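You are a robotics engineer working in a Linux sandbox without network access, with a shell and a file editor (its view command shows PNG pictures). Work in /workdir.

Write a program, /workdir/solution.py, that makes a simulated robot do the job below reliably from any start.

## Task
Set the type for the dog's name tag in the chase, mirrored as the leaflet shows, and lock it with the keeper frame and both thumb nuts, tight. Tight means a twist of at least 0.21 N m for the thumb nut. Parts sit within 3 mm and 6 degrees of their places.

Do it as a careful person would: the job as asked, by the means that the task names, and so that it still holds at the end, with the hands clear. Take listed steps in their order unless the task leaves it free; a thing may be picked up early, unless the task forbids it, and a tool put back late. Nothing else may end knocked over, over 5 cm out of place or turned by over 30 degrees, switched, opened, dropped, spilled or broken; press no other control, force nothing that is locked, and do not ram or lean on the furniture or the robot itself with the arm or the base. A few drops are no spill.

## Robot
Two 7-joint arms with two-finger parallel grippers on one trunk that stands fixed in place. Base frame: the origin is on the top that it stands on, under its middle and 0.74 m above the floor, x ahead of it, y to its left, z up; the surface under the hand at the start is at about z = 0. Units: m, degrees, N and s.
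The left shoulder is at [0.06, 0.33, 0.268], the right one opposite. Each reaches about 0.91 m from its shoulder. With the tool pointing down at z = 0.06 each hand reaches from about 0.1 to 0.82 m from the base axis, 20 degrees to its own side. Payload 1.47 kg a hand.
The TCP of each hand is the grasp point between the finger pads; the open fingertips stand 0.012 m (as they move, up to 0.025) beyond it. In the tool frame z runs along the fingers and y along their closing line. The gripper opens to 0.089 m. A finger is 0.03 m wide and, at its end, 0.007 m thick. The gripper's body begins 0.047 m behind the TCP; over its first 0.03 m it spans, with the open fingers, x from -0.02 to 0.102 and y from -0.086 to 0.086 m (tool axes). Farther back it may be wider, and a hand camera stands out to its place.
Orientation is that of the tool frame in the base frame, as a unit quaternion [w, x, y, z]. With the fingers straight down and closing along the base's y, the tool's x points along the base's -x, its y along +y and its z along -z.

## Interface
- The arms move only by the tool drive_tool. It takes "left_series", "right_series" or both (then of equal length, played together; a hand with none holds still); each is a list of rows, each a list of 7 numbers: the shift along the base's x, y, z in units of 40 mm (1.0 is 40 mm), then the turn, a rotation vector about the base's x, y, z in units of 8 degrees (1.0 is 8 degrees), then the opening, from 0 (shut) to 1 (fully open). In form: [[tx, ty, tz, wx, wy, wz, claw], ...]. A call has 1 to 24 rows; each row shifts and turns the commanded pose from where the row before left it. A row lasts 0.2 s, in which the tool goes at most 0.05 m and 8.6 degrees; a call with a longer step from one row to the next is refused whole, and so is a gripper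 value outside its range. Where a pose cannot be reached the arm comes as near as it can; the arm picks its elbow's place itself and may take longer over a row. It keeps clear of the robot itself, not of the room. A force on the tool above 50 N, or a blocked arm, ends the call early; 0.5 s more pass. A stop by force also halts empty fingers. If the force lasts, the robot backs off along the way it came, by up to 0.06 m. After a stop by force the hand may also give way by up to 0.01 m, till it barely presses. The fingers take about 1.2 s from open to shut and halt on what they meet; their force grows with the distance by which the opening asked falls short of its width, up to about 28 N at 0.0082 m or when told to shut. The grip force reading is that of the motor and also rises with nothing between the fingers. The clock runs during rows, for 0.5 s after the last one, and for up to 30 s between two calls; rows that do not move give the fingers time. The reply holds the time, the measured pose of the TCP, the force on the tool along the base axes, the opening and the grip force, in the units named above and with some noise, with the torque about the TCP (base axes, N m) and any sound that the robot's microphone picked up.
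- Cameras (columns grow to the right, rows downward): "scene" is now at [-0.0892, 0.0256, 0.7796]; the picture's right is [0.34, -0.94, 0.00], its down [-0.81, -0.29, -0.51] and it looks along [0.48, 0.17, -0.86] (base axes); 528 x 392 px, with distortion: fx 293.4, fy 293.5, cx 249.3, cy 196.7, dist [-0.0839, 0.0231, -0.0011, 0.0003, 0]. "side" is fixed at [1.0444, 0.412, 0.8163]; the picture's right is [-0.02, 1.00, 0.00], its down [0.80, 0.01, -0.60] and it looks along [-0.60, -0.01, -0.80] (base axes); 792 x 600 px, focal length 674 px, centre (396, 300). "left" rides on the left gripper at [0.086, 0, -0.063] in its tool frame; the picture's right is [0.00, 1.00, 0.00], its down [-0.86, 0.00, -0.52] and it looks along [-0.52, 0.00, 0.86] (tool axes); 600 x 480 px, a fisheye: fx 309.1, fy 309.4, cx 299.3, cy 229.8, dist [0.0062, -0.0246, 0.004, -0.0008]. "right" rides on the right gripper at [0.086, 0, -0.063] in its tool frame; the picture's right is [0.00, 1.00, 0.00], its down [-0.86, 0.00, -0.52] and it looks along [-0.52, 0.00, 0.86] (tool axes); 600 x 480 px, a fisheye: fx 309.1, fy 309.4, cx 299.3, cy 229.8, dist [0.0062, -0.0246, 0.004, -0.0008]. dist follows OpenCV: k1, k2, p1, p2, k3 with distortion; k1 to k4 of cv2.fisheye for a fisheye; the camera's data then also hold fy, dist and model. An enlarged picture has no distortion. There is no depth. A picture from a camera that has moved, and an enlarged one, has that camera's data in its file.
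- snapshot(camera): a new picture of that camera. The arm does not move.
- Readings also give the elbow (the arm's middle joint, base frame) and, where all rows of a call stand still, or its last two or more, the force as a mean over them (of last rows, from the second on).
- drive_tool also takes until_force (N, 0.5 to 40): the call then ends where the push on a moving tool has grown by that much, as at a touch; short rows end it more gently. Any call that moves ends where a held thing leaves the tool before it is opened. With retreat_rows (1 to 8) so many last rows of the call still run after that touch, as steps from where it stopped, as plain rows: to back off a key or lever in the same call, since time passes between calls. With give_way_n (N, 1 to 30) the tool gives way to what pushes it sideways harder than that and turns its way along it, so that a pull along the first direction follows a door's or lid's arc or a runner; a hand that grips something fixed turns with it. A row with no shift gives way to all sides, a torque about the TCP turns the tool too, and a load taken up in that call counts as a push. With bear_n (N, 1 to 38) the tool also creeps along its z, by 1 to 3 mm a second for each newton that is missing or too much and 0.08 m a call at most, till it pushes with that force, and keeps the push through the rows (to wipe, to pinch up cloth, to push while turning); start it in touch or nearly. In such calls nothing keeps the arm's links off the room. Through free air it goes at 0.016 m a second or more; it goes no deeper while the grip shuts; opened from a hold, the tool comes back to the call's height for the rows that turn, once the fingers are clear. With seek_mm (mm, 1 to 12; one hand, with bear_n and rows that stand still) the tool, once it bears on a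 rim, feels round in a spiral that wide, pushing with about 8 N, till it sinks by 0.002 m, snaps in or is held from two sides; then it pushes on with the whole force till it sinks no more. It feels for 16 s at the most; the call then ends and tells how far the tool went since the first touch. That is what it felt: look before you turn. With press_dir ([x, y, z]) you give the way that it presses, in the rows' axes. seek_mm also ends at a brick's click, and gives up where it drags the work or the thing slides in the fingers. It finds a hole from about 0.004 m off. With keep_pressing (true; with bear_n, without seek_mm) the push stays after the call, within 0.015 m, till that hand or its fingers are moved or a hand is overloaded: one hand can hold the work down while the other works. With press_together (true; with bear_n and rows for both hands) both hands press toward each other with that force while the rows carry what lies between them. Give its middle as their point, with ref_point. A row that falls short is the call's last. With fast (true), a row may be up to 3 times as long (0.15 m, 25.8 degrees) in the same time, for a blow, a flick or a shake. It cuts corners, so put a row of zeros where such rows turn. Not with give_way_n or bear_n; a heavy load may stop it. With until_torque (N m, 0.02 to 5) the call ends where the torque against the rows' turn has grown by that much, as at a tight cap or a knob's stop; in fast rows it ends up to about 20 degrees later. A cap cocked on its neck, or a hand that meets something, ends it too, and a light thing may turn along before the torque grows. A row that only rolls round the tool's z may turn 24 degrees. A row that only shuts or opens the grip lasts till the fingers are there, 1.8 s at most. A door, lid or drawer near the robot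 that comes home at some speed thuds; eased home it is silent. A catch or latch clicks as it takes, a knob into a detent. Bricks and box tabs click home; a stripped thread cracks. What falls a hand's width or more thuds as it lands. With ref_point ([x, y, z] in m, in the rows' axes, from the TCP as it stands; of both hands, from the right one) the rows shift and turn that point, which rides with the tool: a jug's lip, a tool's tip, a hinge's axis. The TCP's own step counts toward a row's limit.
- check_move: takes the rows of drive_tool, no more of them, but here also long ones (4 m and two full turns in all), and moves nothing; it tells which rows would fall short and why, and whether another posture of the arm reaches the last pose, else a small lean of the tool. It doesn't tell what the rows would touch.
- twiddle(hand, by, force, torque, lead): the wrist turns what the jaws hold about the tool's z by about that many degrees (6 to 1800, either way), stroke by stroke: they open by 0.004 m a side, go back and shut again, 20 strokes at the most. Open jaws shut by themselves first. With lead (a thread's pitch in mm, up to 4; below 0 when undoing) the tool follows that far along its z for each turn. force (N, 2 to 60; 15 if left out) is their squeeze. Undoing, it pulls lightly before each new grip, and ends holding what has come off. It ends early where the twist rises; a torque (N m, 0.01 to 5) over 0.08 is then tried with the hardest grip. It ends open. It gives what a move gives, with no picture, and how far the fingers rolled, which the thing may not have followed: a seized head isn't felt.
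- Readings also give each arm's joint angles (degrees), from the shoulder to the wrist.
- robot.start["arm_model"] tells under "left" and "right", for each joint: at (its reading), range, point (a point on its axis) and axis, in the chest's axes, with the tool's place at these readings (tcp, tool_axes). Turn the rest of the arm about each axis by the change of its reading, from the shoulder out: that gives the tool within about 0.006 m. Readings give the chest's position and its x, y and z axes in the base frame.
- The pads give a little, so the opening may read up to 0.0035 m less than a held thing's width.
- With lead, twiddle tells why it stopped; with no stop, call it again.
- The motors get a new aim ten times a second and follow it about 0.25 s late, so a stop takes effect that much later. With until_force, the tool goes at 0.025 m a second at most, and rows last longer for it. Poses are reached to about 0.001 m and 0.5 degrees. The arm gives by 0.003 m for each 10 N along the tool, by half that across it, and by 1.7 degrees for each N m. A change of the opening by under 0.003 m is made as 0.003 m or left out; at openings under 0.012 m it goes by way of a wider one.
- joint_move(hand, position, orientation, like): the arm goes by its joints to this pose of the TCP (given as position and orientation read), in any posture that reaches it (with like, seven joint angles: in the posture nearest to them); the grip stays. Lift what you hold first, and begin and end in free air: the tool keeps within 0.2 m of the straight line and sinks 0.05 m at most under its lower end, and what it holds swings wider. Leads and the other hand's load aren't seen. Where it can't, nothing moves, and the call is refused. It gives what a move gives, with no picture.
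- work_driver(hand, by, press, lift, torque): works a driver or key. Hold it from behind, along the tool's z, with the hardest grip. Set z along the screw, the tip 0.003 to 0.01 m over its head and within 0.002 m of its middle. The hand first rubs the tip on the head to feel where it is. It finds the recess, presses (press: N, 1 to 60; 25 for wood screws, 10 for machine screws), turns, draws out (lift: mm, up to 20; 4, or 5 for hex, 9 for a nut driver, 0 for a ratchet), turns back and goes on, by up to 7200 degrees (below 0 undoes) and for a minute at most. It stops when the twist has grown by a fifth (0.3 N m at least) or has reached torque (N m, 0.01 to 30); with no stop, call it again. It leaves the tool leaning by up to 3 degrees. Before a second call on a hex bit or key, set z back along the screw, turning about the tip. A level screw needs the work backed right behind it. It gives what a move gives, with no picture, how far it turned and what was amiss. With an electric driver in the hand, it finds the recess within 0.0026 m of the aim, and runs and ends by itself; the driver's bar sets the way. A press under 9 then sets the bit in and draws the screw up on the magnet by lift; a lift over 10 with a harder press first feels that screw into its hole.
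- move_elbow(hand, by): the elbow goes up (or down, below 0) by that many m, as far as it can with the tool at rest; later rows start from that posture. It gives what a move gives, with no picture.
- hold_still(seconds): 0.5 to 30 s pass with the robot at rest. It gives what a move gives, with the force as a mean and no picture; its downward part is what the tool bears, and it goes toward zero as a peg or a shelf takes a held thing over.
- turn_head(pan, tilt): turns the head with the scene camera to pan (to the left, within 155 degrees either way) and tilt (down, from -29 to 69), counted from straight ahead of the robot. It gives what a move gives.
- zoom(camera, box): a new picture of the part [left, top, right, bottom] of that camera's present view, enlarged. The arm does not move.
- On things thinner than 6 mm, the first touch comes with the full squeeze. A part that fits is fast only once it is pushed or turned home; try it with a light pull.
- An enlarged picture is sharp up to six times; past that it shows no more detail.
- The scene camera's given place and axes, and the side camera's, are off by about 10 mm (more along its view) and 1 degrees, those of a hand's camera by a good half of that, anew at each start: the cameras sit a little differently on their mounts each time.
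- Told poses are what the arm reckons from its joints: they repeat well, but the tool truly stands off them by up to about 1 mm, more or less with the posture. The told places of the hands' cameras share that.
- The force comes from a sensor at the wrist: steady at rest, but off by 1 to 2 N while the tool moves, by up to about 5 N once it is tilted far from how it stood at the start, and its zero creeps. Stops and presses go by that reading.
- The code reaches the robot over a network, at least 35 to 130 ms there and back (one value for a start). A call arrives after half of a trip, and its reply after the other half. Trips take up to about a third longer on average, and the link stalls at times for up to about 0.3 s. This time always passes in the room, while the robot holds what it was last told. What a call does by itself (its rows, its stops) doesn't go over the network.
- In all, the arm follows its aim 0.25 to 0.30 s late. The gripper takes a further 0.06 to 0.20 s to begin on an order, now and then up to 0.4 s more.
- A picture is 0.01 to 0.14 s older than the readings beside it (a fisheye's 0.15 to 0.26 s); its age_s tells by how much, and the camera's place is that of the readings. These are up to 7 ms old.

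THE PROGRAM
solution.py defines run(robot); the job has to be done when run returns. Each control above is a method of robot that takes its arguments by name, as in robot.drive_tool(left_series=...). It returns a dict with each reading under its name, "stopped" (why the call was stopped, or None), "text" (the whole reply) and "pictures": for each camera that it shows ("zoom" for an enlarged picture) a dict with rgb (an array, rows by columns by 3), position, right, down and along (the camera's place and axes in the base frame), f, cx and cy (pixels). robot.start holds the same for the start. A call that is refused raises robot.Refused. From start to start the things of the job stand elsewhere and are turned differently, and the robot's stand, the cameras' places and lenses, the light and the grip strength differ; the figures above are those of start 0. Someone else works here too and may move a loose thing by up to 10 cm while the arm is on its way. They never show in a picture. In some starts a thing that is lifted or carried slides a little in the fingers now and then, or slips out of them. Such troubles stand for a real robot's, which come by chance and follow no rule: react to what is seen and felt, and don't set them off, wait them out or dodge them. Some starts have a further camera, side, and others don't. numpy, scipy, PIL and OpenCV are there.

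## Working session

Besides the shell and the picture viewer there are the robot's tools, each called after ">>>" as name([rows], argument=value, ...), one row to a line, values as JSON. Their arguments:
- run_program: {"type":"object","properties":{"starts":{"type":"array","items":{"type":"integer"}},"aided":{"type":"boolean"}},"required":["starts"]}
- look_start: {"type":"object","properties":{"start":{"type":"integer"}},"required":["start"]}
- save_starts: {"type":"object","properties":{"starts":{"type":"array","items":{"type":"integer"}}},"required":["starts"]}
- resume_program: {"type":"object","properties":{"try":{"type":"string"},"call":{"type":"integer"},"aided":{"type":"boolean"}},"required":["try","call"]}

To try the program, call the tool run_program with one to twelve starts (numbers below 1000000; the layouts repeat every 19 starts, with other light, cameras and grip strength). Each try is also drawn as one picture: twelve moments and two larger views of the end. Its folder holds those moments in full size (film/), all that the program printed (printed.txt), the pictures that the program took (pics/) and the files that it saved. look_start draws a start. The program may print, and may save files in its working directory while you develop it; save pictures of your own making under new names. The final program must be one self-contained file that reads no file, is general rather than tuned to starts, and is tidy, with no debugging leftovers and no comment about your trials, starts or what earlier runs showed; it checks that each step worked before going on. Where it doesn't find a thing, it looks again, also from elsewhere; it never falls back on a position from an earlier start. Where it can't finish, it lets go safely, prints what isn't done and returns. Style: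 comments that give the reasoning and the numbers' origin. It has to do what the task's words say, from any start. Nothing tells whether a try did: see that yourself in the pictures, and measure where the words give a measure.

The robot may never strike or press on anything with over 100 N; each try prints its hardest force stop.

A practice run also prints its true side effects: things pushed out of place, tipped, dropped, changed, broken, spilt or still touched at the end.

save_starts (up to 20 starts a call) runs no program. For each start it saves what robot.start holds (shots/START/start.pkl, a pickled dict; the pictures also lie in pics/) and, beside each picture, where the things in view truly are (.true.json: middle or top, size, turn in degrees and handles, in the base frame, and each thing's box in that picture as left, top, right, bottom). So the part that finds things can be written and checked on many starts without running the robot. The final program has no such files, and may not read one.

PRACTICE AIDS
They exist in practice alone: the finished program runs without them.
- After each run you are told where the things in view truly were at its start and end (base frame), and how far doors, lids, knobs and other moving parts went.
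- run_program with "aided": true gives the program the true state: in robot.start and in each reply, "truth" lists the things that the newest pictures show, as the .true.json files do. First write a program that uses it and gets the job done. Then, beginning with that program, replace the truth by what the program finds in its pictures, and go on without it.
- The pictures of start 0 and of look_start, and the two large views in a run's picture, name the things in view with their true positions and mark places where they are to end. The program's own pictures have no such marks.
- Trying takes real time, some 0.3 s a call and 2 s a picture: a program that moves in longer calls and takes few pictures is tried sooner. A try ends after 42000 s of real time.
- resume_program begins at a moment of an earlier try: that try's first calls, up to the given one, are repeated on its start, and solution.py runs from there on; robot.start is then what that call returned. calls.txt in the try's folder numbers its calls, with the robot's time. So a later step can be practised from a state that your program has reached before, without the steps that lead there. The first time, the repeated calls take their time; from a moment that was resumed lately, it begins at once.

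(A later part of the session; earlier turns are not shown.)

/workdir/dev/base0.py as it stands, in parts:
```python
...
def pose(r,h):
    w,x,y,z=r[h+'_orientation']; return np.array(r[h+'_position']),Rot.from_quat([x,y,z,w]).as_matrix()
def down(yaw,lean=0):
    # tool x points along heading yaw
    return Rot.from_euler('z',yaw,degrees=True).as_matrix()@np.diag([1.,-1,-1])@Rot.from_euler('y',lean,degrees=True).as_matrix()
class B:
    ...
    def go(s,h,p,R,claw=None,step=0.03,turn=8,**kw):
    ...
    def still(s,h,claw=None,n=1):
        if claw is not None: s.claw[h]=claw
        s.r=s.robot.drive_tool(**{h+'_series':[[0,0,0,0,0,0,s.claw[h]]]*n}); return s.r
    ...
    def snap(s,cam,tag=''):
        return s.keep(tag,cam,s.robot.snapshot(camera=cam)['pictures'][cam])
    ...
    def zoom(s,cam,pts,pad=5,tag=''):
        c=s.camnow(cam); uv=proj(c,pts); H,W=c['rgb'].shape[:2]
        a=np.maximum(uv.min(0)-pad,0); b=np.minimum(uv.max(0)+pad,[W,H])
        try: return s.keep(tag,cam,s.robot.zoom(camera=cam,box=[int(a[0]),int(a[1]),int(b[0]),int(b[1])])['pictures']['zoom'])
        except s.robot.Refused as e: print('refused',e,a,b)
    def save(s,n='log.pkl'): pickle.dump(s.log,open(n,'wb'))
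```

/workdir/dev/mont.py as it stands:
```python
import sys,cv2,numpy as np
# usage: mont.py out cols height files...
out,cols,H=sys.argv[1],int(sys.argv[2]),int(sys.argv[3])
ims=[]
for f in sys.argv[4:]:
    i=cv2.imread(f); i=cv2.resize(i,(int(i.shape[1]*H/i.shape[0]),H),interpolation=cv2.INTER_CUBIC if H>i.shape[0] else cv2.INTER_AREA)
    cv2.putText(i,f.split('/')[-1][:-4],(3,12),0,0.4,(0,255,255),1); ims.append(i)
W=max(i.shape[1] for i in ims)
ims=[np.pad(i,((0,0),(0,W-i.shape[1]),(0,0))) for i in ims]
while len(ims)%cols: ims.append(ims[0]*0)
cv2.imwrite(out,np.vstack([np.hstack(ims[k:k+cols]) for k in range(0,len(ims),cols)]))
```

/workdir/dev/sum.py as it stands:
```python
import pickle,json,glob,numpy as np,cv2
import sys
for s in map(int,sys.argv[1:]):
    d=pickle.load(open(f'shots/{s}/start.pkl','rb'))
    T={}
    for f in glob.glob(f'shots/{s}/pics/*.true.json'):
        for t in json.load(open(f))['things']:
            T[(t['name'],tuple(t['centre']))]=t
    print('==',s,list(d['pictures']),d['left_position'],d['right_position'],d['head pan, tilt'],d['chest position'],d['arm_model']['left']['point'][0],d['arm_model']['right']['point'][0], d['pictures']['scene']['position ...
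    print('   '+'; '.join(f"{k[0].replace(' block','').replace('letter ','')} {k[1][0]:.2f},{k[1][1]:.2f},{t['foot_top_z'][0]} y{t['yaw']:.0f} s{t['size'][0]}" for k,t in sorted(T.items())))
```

```bash
cd /workdir; sed -i 's/for s in range(19)/import sys\nfor s in map(int,sys.argv[1:])/' dev/sum.py; python3 dev/sum.py 19 20 33
```

```text
== 19 ['scene', 'right', 'left', 'side'] [0.4285, 0.4448, 0.3165] [0.3855, 0.0684, 0.3176] [15.1, 58.8] [-0.0001, -0.0, 0.268] [0.06, 0.33, 0.0] [0.06, -0.33, 0.0] [-0.0869  0.0199  0.78  ]
   bone 0.50,0.36,0.0 y32 s0.025; frame rest 0.23,-0.08,0.0 y-139 s0.176; keeper frame 0.23,-0.08,0.012 y-139 s0.227; leaflet 0.57,0.02,0.0 y-138 s0.42; a 0.56,0.56,0.0 y38 s0.019; e 0.53,0.32,0.0 y-17 s0.016; l 0.38,0.13,0.0 y118 s0.014; m 0.78,0.41,0.0 y174 s0.021; p 0.70,0.57,0.0 y64 s0.017; t 0.65,0.40,0.0 y-133 s0.018; paw 0.75,0.35,0.0 y110 s0.022; thumb nut 0.10,0.07,0.0 y13 s0.028; thumb nut 0.52,0.22,0.0 y59 s0.028
== 20 ['scene', 'right', 'left', 'side'] [0.4579, -0.0653, 0.2312] [0.4215, -0.5159, 0.2773] [-18.6, 66.9] [0.0001, -0.0001, 0.2681] [0.06, 0.33, 0.0] [0.06, -0.33, 0.0] [-0.0991 -0.0205  0.7701]
   bone 0.16,-0.26,0.0 y29 s0.025; frame rest 0.53,-0.35,0.0 y-37 s0.176; keeper frame 0.53,-0.35,0.012 y-37 s0.227; leaflet 0.53,-0.02,0.0 y-43 s0.42; a 0.19,0.03,0.0 y-21 s0.019; e -0.00,0.09,0.0 y-114 s0.016; l 0.10,-0.21,0.0 y-108 s0.014; m 0.05,-0.07,0.0 y-105 s0.021; p -0.07,0.07,0.0 y97 s0.017; t 0.10,0.08,0.0 y-43 s0.018; paw 0.34,-0.07,0.0 y-165 s0.022; thumb nut 0.32,-0.13,0.0 y-177 s0.028; thumb nut 0.43,-0.19,0.0 y126 s0.028
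== 33 ['scene', 'right', 'left', 'side'] [0.3681, 0.1324, 0.3361] [0.3553, -0.1643, 0.3479] [-0.3, 55.1] [0.0002, 0.0001, 0.268] [0.06, 0.33, 0.0] [0.06, -0.33, 0.0] [-7.930e-02 -4.000e-04  7.851e-01]
   bone 0.49,0.13,0.0 y3 s0.025; keeper frame 0.82,0.03,0.012 y6 s0.227; leather name tag 0.26,0.19,0.0 y6 s0.15; a 0.34,-0.15,0.0 y176 s0.019; e 0.41,-0.08,0.0 y-167 s0.016; l 0.52,-0.12,0.0 y-11 s0.014; m 0.29,-0.21,0.0 y-44 s0.021; p 0.46,0.01,0.0 y-25 s0.017; t 0.31,0.03,0.0 y2 s0.018; paw 0.63,0.01,0.0 y146 s0.022; thumb nut 0.55,0.02,0.0 y-156 s0.028; thumb nut 0.89,-0.19,0.0 y109 s0.028
```

```bash
cd /workdir; cat dev/base0.py > solution.py; cat >> solution.py <<'E'
def run(robot):
    b=B(robot); h='right'
    C=np.array([0.23,-0.20,0.02]); a=np.radians(-45); ex=np.array([np.cos(a),np.sin(a),0]); ey=np.array([-ex[1],ex[0],0]); Z=np.array([0,0,1.])
    box=[C+i*0.14*ex+j*0.045*ey+k*0.02*Z for i in(-1,0,1) for j in(-1,1) for k in(-1,1)]
    b.go('left',[0.40,0.2,0.36],down(180))
    b.go(h,[0.33,-0.25,0.2],down(180))
    for yaw,z,back in[(180,0.16,0.0),(135,0.12,0.0),(135,0.18,-0.04),(225,0.17,0.0),(270,0.16,0),(315,0.2,0.0),(360,0.15,0.02),(405,0.12,0.02),(405,0.09,0.04),(405,0.09,-0.03),(330,0.15,0),(225,0.10,0.03)]:
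        R=down(yaw); p=C*[1,1,0]+z*Z-back*R[:,0]
        b.go(h,p,R); b.go(h,p,R); print(b.r["right joints allow a turn about the tool's z of"] if "right joints allow a turn about the tool's z of" in b.r else '')
        b.zoom(h,box,tag='chase')
    K=np.array([0.527,-0.348,0.02]); a=np.radians(-37); kx=np.array([np.cos(a),np.sin(a),0]); ky=np.array([-kx[1],kx[0],0])
    kbox=[K+i*0.125*kx+j*0.04*ky+k*0.02*Z for i in(-1,0,1) for j in(-1,1) for k in(-1,0)]
    for yaw,z,back in[(233,0.11,0.07),(233,0.09,-0.03),(180,0.16,0.0)]:
        R=down(yaw); p=K*[1,1,0]+z*Z-back*R[:,0]
        b.go(h,p,R); b.go(h,p,R); b.zoom(h,kbox,tag='keeper')
    P=np.array([0.42,-0.46,0.06]); 
    for yaw in(180,):
        R=down(yaw); b.go(h,P,R)
        for c in(1,0.6,0.4,0.25,0):
            b.still(h,c); b.still(h); print(c,b.r['right_grip_width'],b.r['right_grip_force'],b.r['time_s'])
            b.snap(h,tag='fingers')
    b.go(h,[0.3,-0.1,0.25],down(200))
    P=np.array([0.24,0.0,0.5]); sc=robot.start['pictures']['scene']
    R=down(270,-70); print(R)
    b.go(h,P,R)
    for rr in(0,90):
        R2=R@Rot.from_euler('z',rr-45,degrees=True).as_matrix()
        b.go(h,P,R2)
        for c in(1,0.25):
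            b.still(h,c); b.still(h)
            p,Rm=pose(b.r,h)
            b.zoom('scene',[p+Rm@[i,j,k] for i in(-0.05,0.1) for j in(-0.09,0.09) for k in(-0.15,0.03)],tag='grip')
            b.zoom('scene',[p+Rm@[i,j,k] for i in(-0.02,0.02) for j in(-0.03*c-0.03,0.03*c+0.03) for k in(-0.05,0.03)],tag='tips')
    b.save()
E
```

```text
(no output)
```

>>> run_program(starts=[1], aided=true)

```text
start 1: the program ran to its end; ended at 89 s after 83 calls; force stops 0; side effects: none; picture: runs/005_start1/film.png
truly, at the start (base frame, m): paw block middle [0.343, -0.068, 0.018], turned -165.0 degrees; letter m block middle [0.046, -0.074, 0.018], turned -105.0 degrees; letter a block middle [0.193, 0.033, 0.018], turned -21.0 degrees; letter p block middle [-0.071, 0.071, 0.018], turned 97.0 degrees; letter l block middle [0.102, -0.215, 0.018], turned -108.0 degrees; letter e block middle [-0.002, 0.091, 0.018], turned -114.0 degrees; bone block middle [0.158, -0.255, 0.018], turned 29.0 degrees; keeper frame middle [0.527, -0.348, 0.016], turned -37.0 degrees; thumb nut middle [0.317, -0.126, 0.007], turned -177.0 degrees; thumb nut middle [0.427, -0.187, 0.007], turned 126.0 degrees; leaflet middle [0.532, -0.02, 0.133], turned -43.0 degrees; frame rest middle [0.527, -0.348, 0.006], turned -37.0 degrees; letter t block middle [0.099, 0.081, 0.018], turned -43.0 degrees
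truly, at the end (base frame, m): paw block middle [0.343, -0.068, 0.018], turned -165.0 degrees; letter m block middle [0.046, -0.074, 0.018], turned -105.0 degrees; letter a block middle [0.193, 0.033, 0.018], turned -21.0 degrees; letter p block middle [-0.071, 0.071, 0.018], turned 97.0 degrees; letter l block middle [0.102, -0.215, 0.018], turned -108.0 degrees; letter e block middle [-0.002, 0.091, 0.018], turned -114.0 degrees; bone block middle [0.158, -0.255, 0.018], turned 29.0 degrees; keeper frame middle [0.527, -0.348, 0.016], turned -37.0 degrees; thumb nut middle [0.317, -0.126, 0.007], turned -177.0 degrees; thumb nut middle [0.427, -0.187, 0.007], turned 126.0 degrees; leaflet middle [0.532, -0.02, 0.133], turned -43.0 degrees; leather name tag middle [0.178, 0.235, 0.002], turned -39.0 degrees
4 -0.42 -0.02] [65.4, -59.1, -28.8, 169.5, -26.7, 68.0, 90.1] 0.0888 [-0.1, -0.2, 0.0] 35.3
go right [ 0.23 -0.2   0.15] err mm [0.1 0.2 0.2] deg [-0.3   0.2   0.09] [65.8, -58.0, -29.0, 168.9, -26.4, 68.1, 89.9] 0.0888 [0.0, 0.0, 0.0] 36.2
[160.0, -310.0]
go right [ 0.251 -0.179  0.1  ] err mm [-0.01 -0.01 -1.  ] deg [ 0.    0.   -0.23] [40.8, -35.4, -2.9, 171.1, -2.4, 44.2, 175.4] 0.0888 [-0.3, -0.6, 0.1] 39.8
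go right [ 0.251 -0.179  0.1  ] err mm [-0.01  0.39  0.3 ] deg [-0.11 -0.04  0.39] [39.7, -35.6, -1.4, 171.0, -1.4, 44.6, 174.1] 0.0888 [0.0, -0.1, 0.2] 40.7
[40.0, -360.0]
go right [ 0.569 -0.292  0.11 ] err mm [ 0.17 -0.8   0.1 ] deg [-0.   -0.26 -0.28] [18.4, 16.5, -15.0, 117.3, 5.9, 46.6, 127.3] 0.0888 [0.0, -0.2, 0.0] 44.0
go right [ 0.569 -0.292  0.11 ] err mm [-0.13  0.5  -0.5 ] deg [0.15 0.2  0.23] [18.3, 16.8, -14.8, 116.9, 6.0, 47.2, 126.8] 0.0888 [0.0, -0.1, 0.1] 44.9
go right [ 0.509 -0.372  0.09 ] err mm [-0.65 -0.24  0.4 ] deg [0.1  0.05 0.13] [13.3, 9.0, -18.8, 131.5, 4.6, 40.2, 118.1] 0.0888 [-0.1, -0.2, 0.0] 46.6
go right [ 0.509 -0.372  0.09 ] err mm [ 0.55 -0.54  0.6 ] deg [-0.05 -0.41 -0.54] [13.4, 8.9, -18.9, 131.7, 4.5, 39.5, 118.8] 0.0888 [0.0, -0.1, 0.0] 47.5
go right [ 0.527 -0.348  0.16 ] err mm [-0.4  0.7 -0.1] deg [0.   0.34 0.34] [18.6, 4.7, -21.0, 123.5, 2.1, 52.6, 175.9] 0.0888 [-0.3, -0.2, 0.0] 49.8
go right [ 0.527 -0.348  0.16 ] err mm [ 0.3 -0.6 -0.5] deg [-0.11  0.   -0.11] [18.5, 4.6, -21.1, 123.8, 2.0, 52.0, 176.3] 0.0888 [0.0, -0.1, 0.0] 50.7
go right [ 0.42 -0.46  0.06] err mm [ 0.  -0.9  0.1] deg [ 0.    0.   -0.11] [9.1, 2.3, -28.8, 146.7, 2.0, 31.4, 158.6] 0.0888 [-0.1, 0.0, 0.1] 53.1
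1 0.0888 0.0 54.9
0.6 0.0528 0.1 57.4
0.4 0.036 0.1 59.7
0.25 0.0221 0.0 62.1
0 0.0 18.4 64.4
go right [ 0.3  -0.1   0.25] err mm [0.1 0.5 1. ] deg [-0.27  0.19 -0.08] [-14.6, -43.0, 46.2, 137.3, 30.0, 77.7, 175.6] 0.0 [-0.1, 0.0, -0.1] 68.3
[[-7.59437276e-17 -1.00000000e+00  2.08653677e-16]
 [-3.42020143e-01  2.22044605e-16  9.39692621e-01]
 [-9.39692621e-01  0.00000000e+00 -3.42020143e-01]]
go right [0.24 0.   0.5 ] err mm [ 1.1 -0.2  0.7] deg [ 0.14 -0.07 -0.05] [22.9, -53.4, 7.7, 141.8, 73.5, 64.7, 101.4] 0.0 [0.4, -0.2, -0.2] 71.6
go right [0.24 0.   0.5 ] err mm [-1.1 -0.2  0.2] deg [-0.3   0.09  0.37] [27.8, -53.1, 5.6, 141.8, 70.7, 61.7, 58.0] 0.0 [-0.1, -0.3, -0.1] 73.5
go right [0.24 0.   0.5 ] err mm [-0.6 -0.1  0.1] deg [ 0.04  0.2  -0.19] [18.5, -54.4, 9.8, 141.8, 75.3, 67.7, 146.3] 0.0221 [0.0, -0.4, -0.2] 82.9
```

```bash
cd /workdir; R=$(ls -d runs/* | tail -1); cat $R/printed.txt | cut -c1-220; P=$R/pics; python3 dev/mont.py dev/v.png 5 320 $(ls $P/*.png | tail -n +5 | head -20);  python3 dev/mont.py dev/v2.png 3 393 $(ls $P/*.png | tail -n 8)
```

```text
go left [0.4  0.2  0.36] err mm [-0.2  0.7  0.4] deg [-0.11 -0.11  0.11] [21.6, -22.0, -0.6, 116.9, -0.1, 84.9, -158.9] 0.0888 [0.3, 0.2, 0.0] 2.7
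go right [ 0.33 -0.25  0.2 ] err mm [-0.2  0.6 -0.4] deg [-0.23  0.11  0.23] [-37.6, -54.0, 45.4, 151.4, 36.2, 75.9, 162.9] 0.0888 [-0.2, -0.1, 0.3] 5.4
go right [ 0.23 -0.2   0.16] err mm [ 0.2 -0.6  0.5] deg [ 0.23 -0.23 -0.46] [-15.5, -75.9, 46.4, 165.3, 44.9, 86.1, 175.5] 0.0888 [-0.1, 0.0, 0.0] 6.9
go right [ 0.23 -0.2   0.16] err mm [0.8 0.  0. ] deg [ 0.23 -0.    0.11] [-17.0, -76.7, 47.2, 165.0, 45.9, 87.1, 173.8] 0.0888 [-0.1, 0.0, -0.1] 7.8
[10.0, 0.0]
go right [ 0.23 -0.2   0.12] err mm [ 0.6  0.2 24.6] deg [-0.06  0.15 28.09] [-36.6, -102.5, 56.6, 163.5, 60.8, 111.2, 175.1] 0.0888 [-0.1, -0.1, 0.1] 9.2
go right [ 0.23 -0.2   0.12] err mm [ 0.5  0.2 24.7] deg [ 0.04  0.11 27.62] [-36.7, -102.5, 56.6, 163.4, 60.8, 111.3, 175.5] 0.0888 [-0.1, -0.1, 0.2] 10.1
[0.0, -20.0]
go right [ 0.202 -0.172  0.18 ] err mm [ 28.78 -27.98 -35.3 ] deg [ 0.04  0.11 27.62] [-36.7, -102.5, 56.6, 163.4, 60.8, 111.3, 175.5] 0.0888 [-0.1, 0.0, 0.2] 11.1
go right [ 0.202 -0.172  0.18 ] err mm [ 28.78 -27.98 -35.3 ] deg [ 0.04  0.11 27.62] [-36.7, -102.5, 56.6, 163.4, 60.8, 111.3, 175.5] 0.0888 [-0.1, -0.1, 0.2] 12.0
[0.0, -20.0]
go right [ 0.23 -0.2   0.17] err mm [  0.1  -0.2 -19.3] deg [ 2.000e-02  2.600e-01 -4.626e+01] [-34.8, -98.5, 55.1, 163.2, 58.4, 108.1, 161.0] 0.0888 [0.0, 0.1, 0.2] 13.5
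go right [ 0.23 -0.2   0.17] err mm [ 0.  -0.1  0. ] deg [ 0.15 -0.06  0.13] [-5.6, -67.6, 38.2, 165.3, 35.8, 79.3, 138.4] 0.0888 [-0.2, 0.0, 0.0] 15.9
[10.0, -360.0]
go right [ 0.23 -0.2   0.16] err mm [ 0.2 -0.1  0.2] deg [-0.   -0.16  0.  ] [5.0, -61.2, 31.6, 167.6, 28.8, 71.8, 101.8] 0.0888 [-0.2, -0.2, 0.1] 18.0
go right [ 0.23 -0.2   0.16] err mm [ 0.2 -0.2  0.3] deg [-0.   -0.16 -0.16] [4.9, -61.3, 31.6, 167.6, 28.9, 71.8, 101.9] 0.0888 [-0.1, -0.2, 0.1] 18.9
[70.0, -360.0]
go right [ 0.23 -0.2   0.2 ] err mm [0.1 0.3 0. ] deg [-0.41 -0.08  0.23] [14.4, -58.5, 19.7, 162.5, 17.0, 75.2, 65.3] 0.0888 [0.3, -0.1, 0.2] 21.0
go right [ 0.23 -0.2   0.2 ] err mm [ 0.  -0.7 -0.9] deg [0.39 0.34 0.23] [14.3, -58.6, 18.9, 162.8, 17.1, 75.1, 64.7] 0.0888 [0.0, 0.0, 0.1] 21.9
[100.0, -330.0]
go right [ 0.21 -0.2   0.15] err mm [-0.1  0.6  0.1] deg [-0.11  0.   -0.11] [28.9, -59.2, 13.0, 172.1, 12.1, 66.9, 30.9] 0.0888 [-0.1, -0.1, 0.2] 23.9
go right [ 0.21 -0.2   0.15] err mm [-0.3 -0.4  0.5] deg [ 0.    0.   -0.34] [28.8, -59.6, 12.9, 172.3, 12.0, 67.1, 30.9] 0.0888 [-0.1, -0.1, 0.2] 24.8
[140.0, -280.0]
go right [ 0.216 -0.214  0.12 ] err mm [-0.46  0.24 -1.1 ] deg [ 0.34 -0.23  0.18] [36.0, -57.5, 0.7, 177.5, 0.9, 59.5, -9.3] 0.0888 [-0.1, -0.2, -0.1] 26.9
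go right [ 0.216 -0.214  0.12 ] err mm [ 0.54 -0.06  1.2 ] deg [-0.03  0.36  0.13] [35.8, -56.4, 0.6, 176.6, 0.8, 60.1, -9.4] 0.0888 [0.0, 0.0, 0.1] 27.8
[180.0, -220.0]
go right [ 0.202 -0.228  0.09 ] err mm [-0.32  0.08 -0.4 ] deg [-0.06 -0.15  0.03] [66.0, -73.0, -45.4, 181.0, -45.8, 72.2, 21.8] 0.0888 [-0.4, -0.2, -0.1] 29.2
go right [ 0.202 -0.228  0.09 ] err mm [ 0.48 -0.22 -0.3 ] deg [-0.17 -0.19  0.03] [66.2, -72.5, -45.3, 180.8, -45.8, 72.0, 22.0] 0.0888 [-0.2, 0.0, 0.1] 30.1
[150.0, -220.0]
go right [ 0.251 -0.179  0.09 ] err mm [0.09 0.29 0.1 ] deg [-0.03  0.36 -0.33] [84.3, -48.8, -54.5, 168.3, -47.1, 56.4, 27.9] 0.0888 [-0.1, -0.1, 0.2] 31.6
go right [ 0.251 -0.179  0.09 ] err mm [-0.11  0.09 -0.1 ] deg [-0.02 -0.26  0.03] [83.8, -49.0, -54.0, 168.7, -47.7, 56.1, 27.9] 0.0888 [-0.1, 0.0, 0.0] 32.4
[220.0, -220.0]
go right [ 0.23 -0.2   0.15] err mm [ 0.1 -0.2  0.2] deg [ 0.24 -0.42 -0.02] [65.4, -59.1, -28.8, 169.5, -26.7, 68.0, 90.1] 0.0888 [-0.1, -0.2, 0.0] 35.3
go right [ 0.23 -0.2   0.15] err mm [0.1 0.2 0.2] deg [-0.3   0.2   0.09] [65.8, -58.0, -29.0, 168.9, -26.4, 68.1, 89.9] 0.0888 [0.0, 0.0, 0.0] 36.2
[160.0, -310.0]
go right [ 0.251 -0.179  0.1  ] err mm [-0.01 -0.01 -1.  ] deg [ 0.    0.   -0.23] [40.8, -35.4, -2.9, 171.1, -2.4, 44.2, 175.4] 0.0888 [-0.3, -0.6, 0.1] 39.8
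go right [ 0.251 -0.179  0.1  ] err mm [-0.01  0.39  0.3 ] deg [-0.11 -0.04  0.39] [39.7, -35.6, -1.4, 171.0, -1.4, 44.6, 174.1] 0.0888 [0.0, -0.1, 0.2] 40.7
[40.0, -360.0]
go right [ 0.569 -0.292  0.11 ] err mm [ 0.17 -0.8   0.1 ] deg [-0.   -0.26 -0.28] [18.4, 16.5, -15.0, 117.3, 5.9, 46.6, 127.3] 0.0888 [0.0, -0.2, 0.0] 44.0
go right [ 0.569 -0.292  0.11 ] err mm [-0.13  0.5  -0.5 ] deg [0.15 0.2  0.23] [18.3, 16.8, -14.8, 116.9, 6.0, 47.2, 126.8] 0.0888 [0.0, -0.1, 0.1] 44.9
go right [ 0.509 -0.372  0.09 ] err mm [-0.65 -0.24  0.4 ] deg [0.1  0.05 0.13] [13.3, 9.0, -18.8, 131.5, 4.6, 40.2, 118.1] 0.0888 [-0.1, -0.2, 0.0] 46.6
go right [ 0.509 -0.372  0.09 ] err mm [ 0.55 -0.54  0.6 ] deg [-0.05 -0.41 -0.54] [13.4, 8.9, -18.9, 131.7, 4.5, 39.5, 118.8] 0.0888 [0.0, -0.1, 0.0] 47.5
go right [ 0.527 -0.348  0.16 ] err mm [-0.4  0.7 -0.1] deg [0.   0.34 0.34] [18.6, 4.7, -21.0, 123.5, 2.1, 52.6, 175.9] 0.0888 [-0.3, -0.2, 0.0] 49.8
go right [ 0.527 -0.348  0.16 ] err mm [ 0.3 -0.6 -0.5] deg [-0.11  0.   -0.11] [18.5, 4.6, -21.1, 123.8, 2.0, 52.0, 176.3] 0.0888 [0.0, -0.1, 0.0] 50.7
go right [ 0.42 -0.46  0.06] err mm [ 0.  -0.9  0.1] deg [ 0.    0.   -0.11] [9.1, 2.3, -28.8, 146.7, 2.0, 31.4, 158.6] 0.0888 [-0.1, 0.0, 0.1] 53.1
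1 0.0888 0.0 54.9
0.6 0.0528 0.1 57.4
0.4 0.036 0.1 59.7
0.25 0.0221 0.0 62.1
0 0.0 18.4 64.4
go right [ 0.3  -0.1   0.25] err mm [0.1 0.5 1. ] deg [-0.27  0.19 -0.08] [-14.6, -43.0, 46.2, 137.3, 30.0, 77.7, 175.6] 0.0 [-0.1, 0.0, -0.1] 68.3
[[-7.59437276e-17 -1.00000000e+00  2.08653677e-16]
 [-3.42020143e-01  2.22044605e-16  9.39692621e-01]
 [-9.39692621e-01  0.00000000e+00 -3.42020143e-01]]
go right [0.24 0.   0.5 ] err mm [ 1.1 -0.2  0.7] deg [ 0.14 -0.07 -0.05] [22.9, -53.4, 7.7, 141.8, 73.5, 64.7, 101.4] 0.0 [0.4, -0.2, -0.2] 71.6
go right [0.24 0.   0.5 ] err mm [-1.1 -0.2  0.2] deg [-0.3   0.09  0.37] [27.8, -53.1, 5.6, 141.8, 70.7, 61.7, 58.0] 0.0 [-0.1, -0.3, -0.1] 73.5
go right [0.24 0.   0.5 ] err mm [-0.6 -0.1  0.1] deg [ 0.04  0.2  -0.19] [18.5, -54.4, 9.8, 141.8, 75.3, 67.7, 146.3] 0.0221 [0.0, -0.4, -0.2] 82.9
```

View /workdir/dev/v.png

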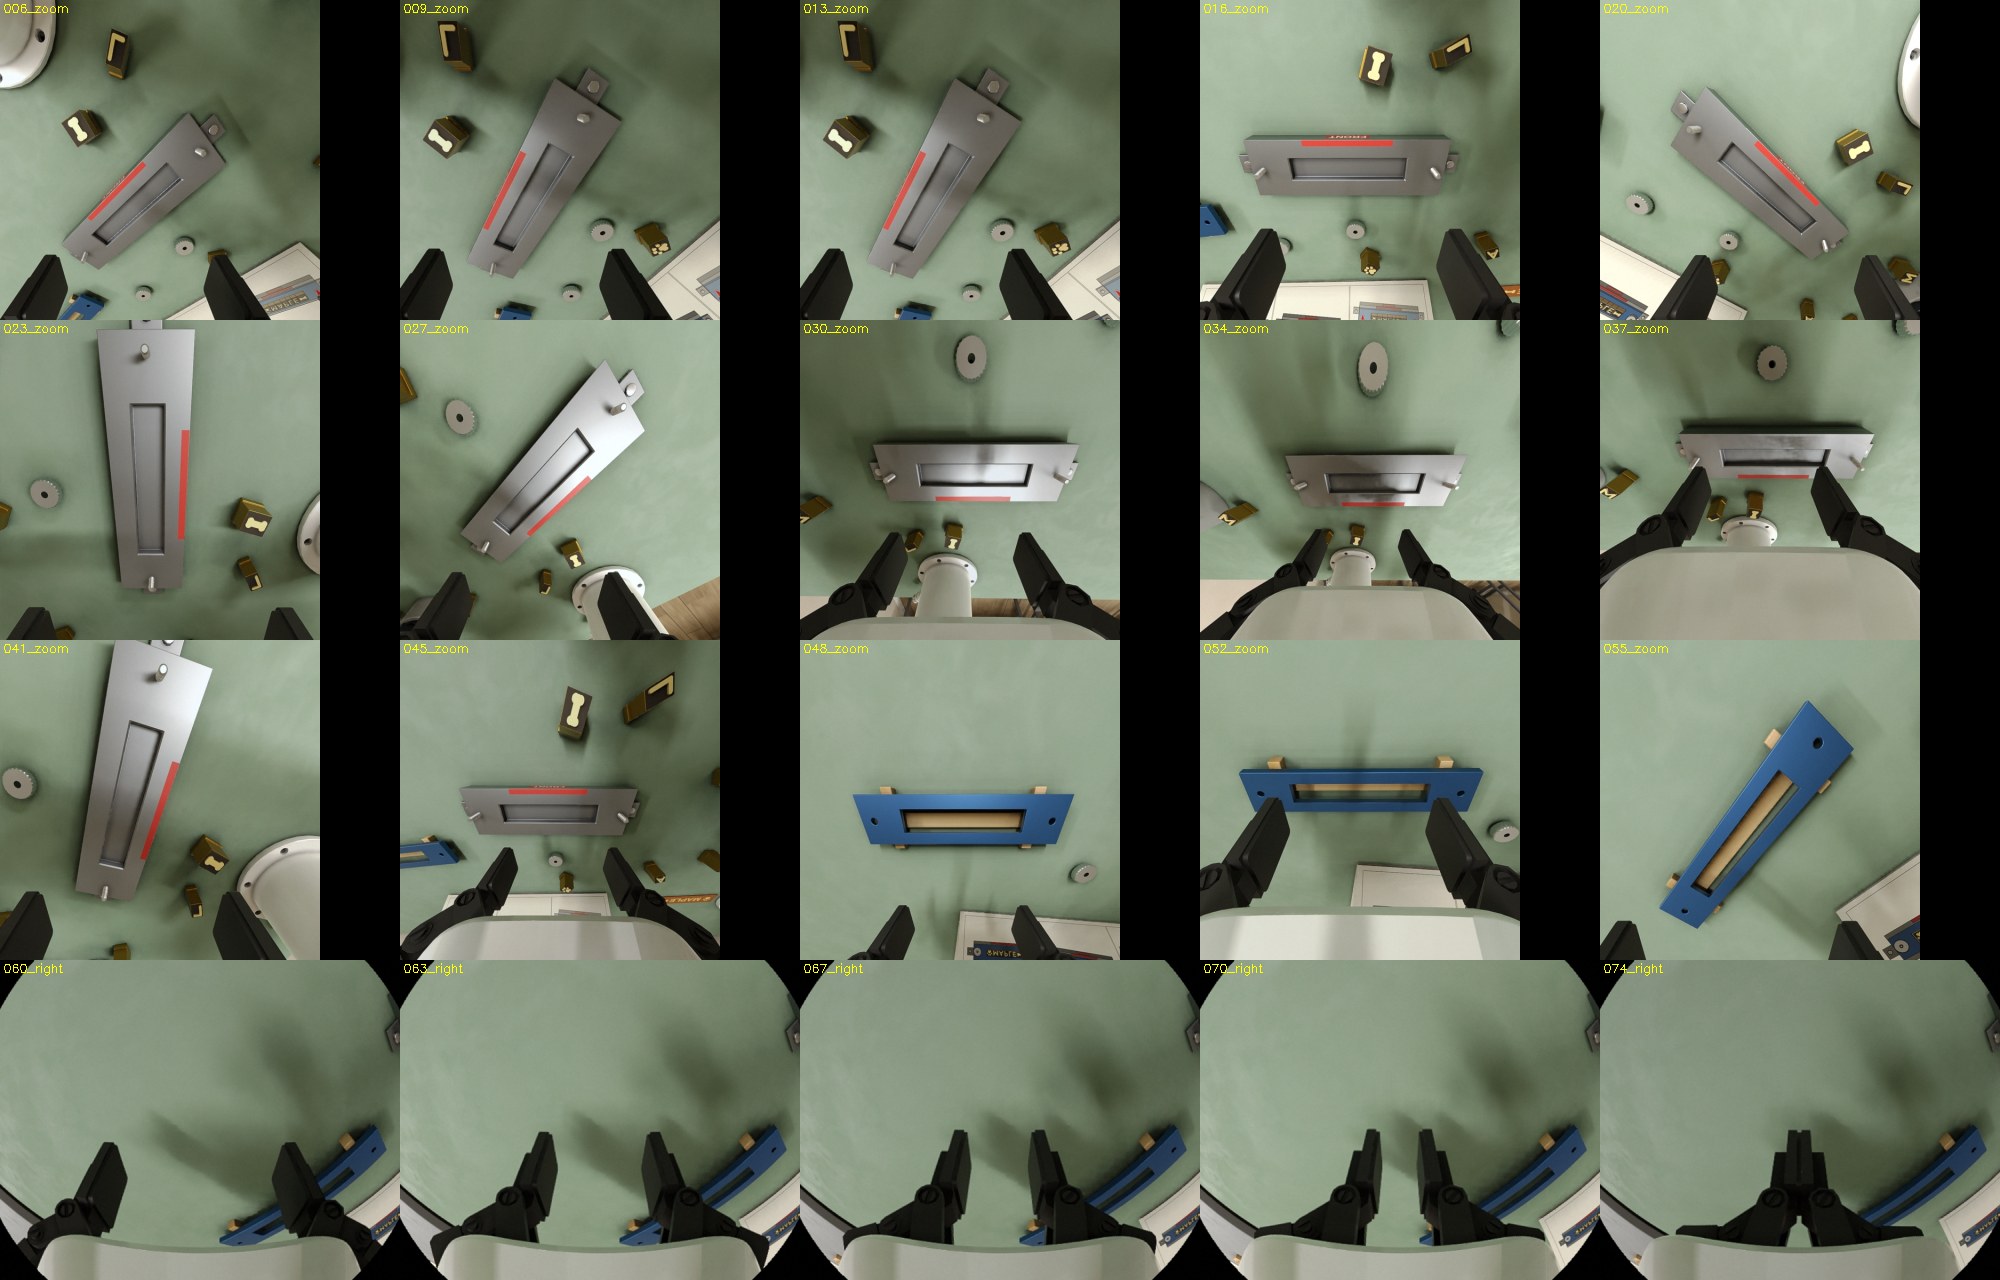

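View /workdir/dev/v2.png

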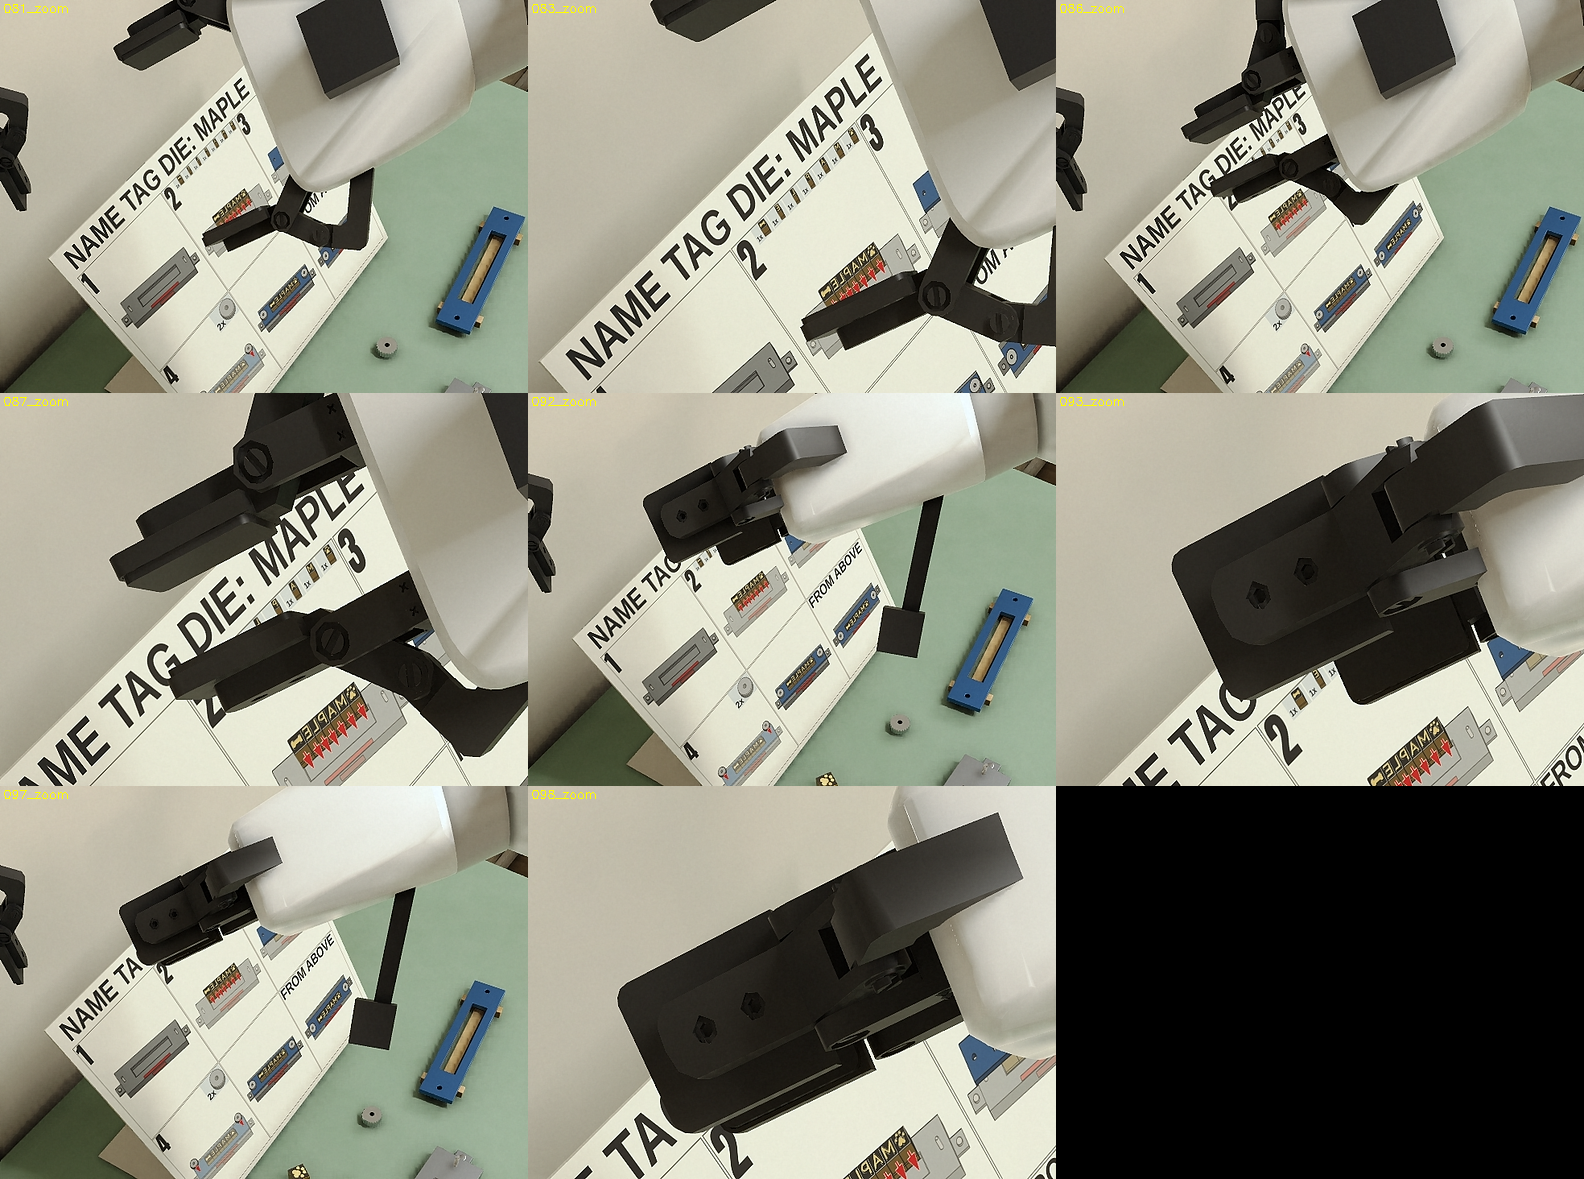

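```bash
cd /workdir
cat > dev/geo.py <<'E'
import sys; sys.path.insert(0,'/workdir/dev')
from base0 import *
from scipy.optimize import least_squares
from scipy.ndimage import map_coordinates
L=pickle.load(open('/workdir/runs/005_start1/log.pkl','rb'))
V=[l['pic'] for l in L if l['tag']=='chase']
def cam(p,c):
    R=np.array([p['right'],p['down'],p['along']]).T
    u,s,vt=np.linalg.svd(R); R=u@vt
    return p['position']+R@c[:3]*1e-3,R@Rot.from_rotvec(np.radians(c[3:6])).as_matrix()
def pr(p,c,X):
    o,R=cam(p,c); q=(X-o)@R; return q[:,:2]/q[:,2:]*p['f']+[p['cx']-.5,p['cy']-.5]
def bp(p,c,uv,z):
    o,R=cam(p,c); d=np.c_[(uv-[p['cx']-.5,p['cy']-.5])/p['f'],np.ones(len(uv))]@R.T; return o+d*((z-o[2])/d[:,2:])
def W(q,X):
    a=np.radians(q[2]); return (X@np.array([[np.cos(a),np.sin(a),0],[-np.sin(a),np.cos(a),0],[0,0,1]])+[q[0],q[1],0])*1e-3
def rect(p,c,q,z,xr,yr,k=5):
    xs=np.arange(xr[0],xr[1],1/k); ys=np.arange(yr[1],yr[0],-1/k); X,Y=np.meshgrid(xs,ys)
    uv=pr(p,c,W(q,np.c_[X.ravel(),Y.ravel(),np.full(X.size,z)])).astype(np.float32)
    return cv2.remap(p['rgb'],uv[:,0].reshape(X.shape),uv[:,1].reshape(X.shape),cv2.INTER_CUBIC)
if __name__=='__main__':
    obs=[]
    for p in V:
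        im=p['rgb'].astype(float); m=((im[...,0]>1.35*im[...,1]+10)&(im[...,2]>0.7*im[...,1])).astype(np.uint8)
        n,lab,st,_=cv2.connectedComponentsWithStats(cv2.morphologyEx(m,cv2.MORPH_OPEN,np.ones((3,3)))); k=1+np.argmax(st[1:,4]); v,u=np.nonzero(lab==k)
        X=bp(p,np.zeros(6),np.c_[u,v],0.02); r=cv2.minAreaRect((X[:,:2]*1e3).astype(np.float32)); print(np.round(r[0],1),np.round(r[1],1),round(r[2],1))
        B_=cv2.boxPoints(r); s=B_@[1,-1]; i=np.argsort(s); E=np.array([B_[i[:2]].mean(0),B_[i[2:]].mean(0)])
        obs.append(pr(p,np.zeros(6),np.c_[E*1e-3,[.02,.02]]))
    f=lambda x:np.concatenate([(pr(p,x[:6],W(x[6:9],np.array([[-x[9],-31.5,20],[x[9],-31.5,20]])))-o).ravel() for p,o in zip(V,obs)])
    s=least_squares(f,[0]*6+[230,-200,-45,50],loss='soft_l1'); print(np.round(s.x,2),np.abs(s.fun).mean())
    x=s.x; np.save('/workdir/dev/x0.npy',x)
    cv2.imwrite('/workdir/dev/v.png',np.vstack([rect(V[i],x[:6],x[6:9],20,(-150,150),(-45,45)) for i in(5,7,11)])[...,::-1])
E
python3 dev/geo.py
```

```text
[ 218.4 -224.6] [ 6.4 97.5] 45.0
[ 218.5 -221.8] [ 6.4 96.8] 45.1
[ 218.6 -221.8] [ 6.4 96.9] 45.2
[ 220.3 -229.8] [ 6.3 97.9] 45.0
[ 225.8 -232.6] [ 7.  98.2] 45.5
[ 231.5 -231.2] [ 6.9 98. ] 45.4
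[ 234.2 -225.7] [ 6.8 97.2] 45.1
[ 233.1 -219.8] [ 5.4 96.3] 45.2
[ 233.4 -220.7] [ 7.2 96.2] 44.8
[ 235.4 -218.5] [ 6.5 96.5] 44.1
[ 234.3 -229.9] [ 7.  97.7] 45.1
[ 221.9 -229.5] [ 7.  97.1] 45.4
[ 2.4000e-01  7.5000e+00 -3.1500e+00 -1.8000e-01 -3.0000e-01  1.6000e-01
  2.4886e+02 -2.0363e+02 -4.5040e+01  5.0490e+01] 0.6071964535296228
```

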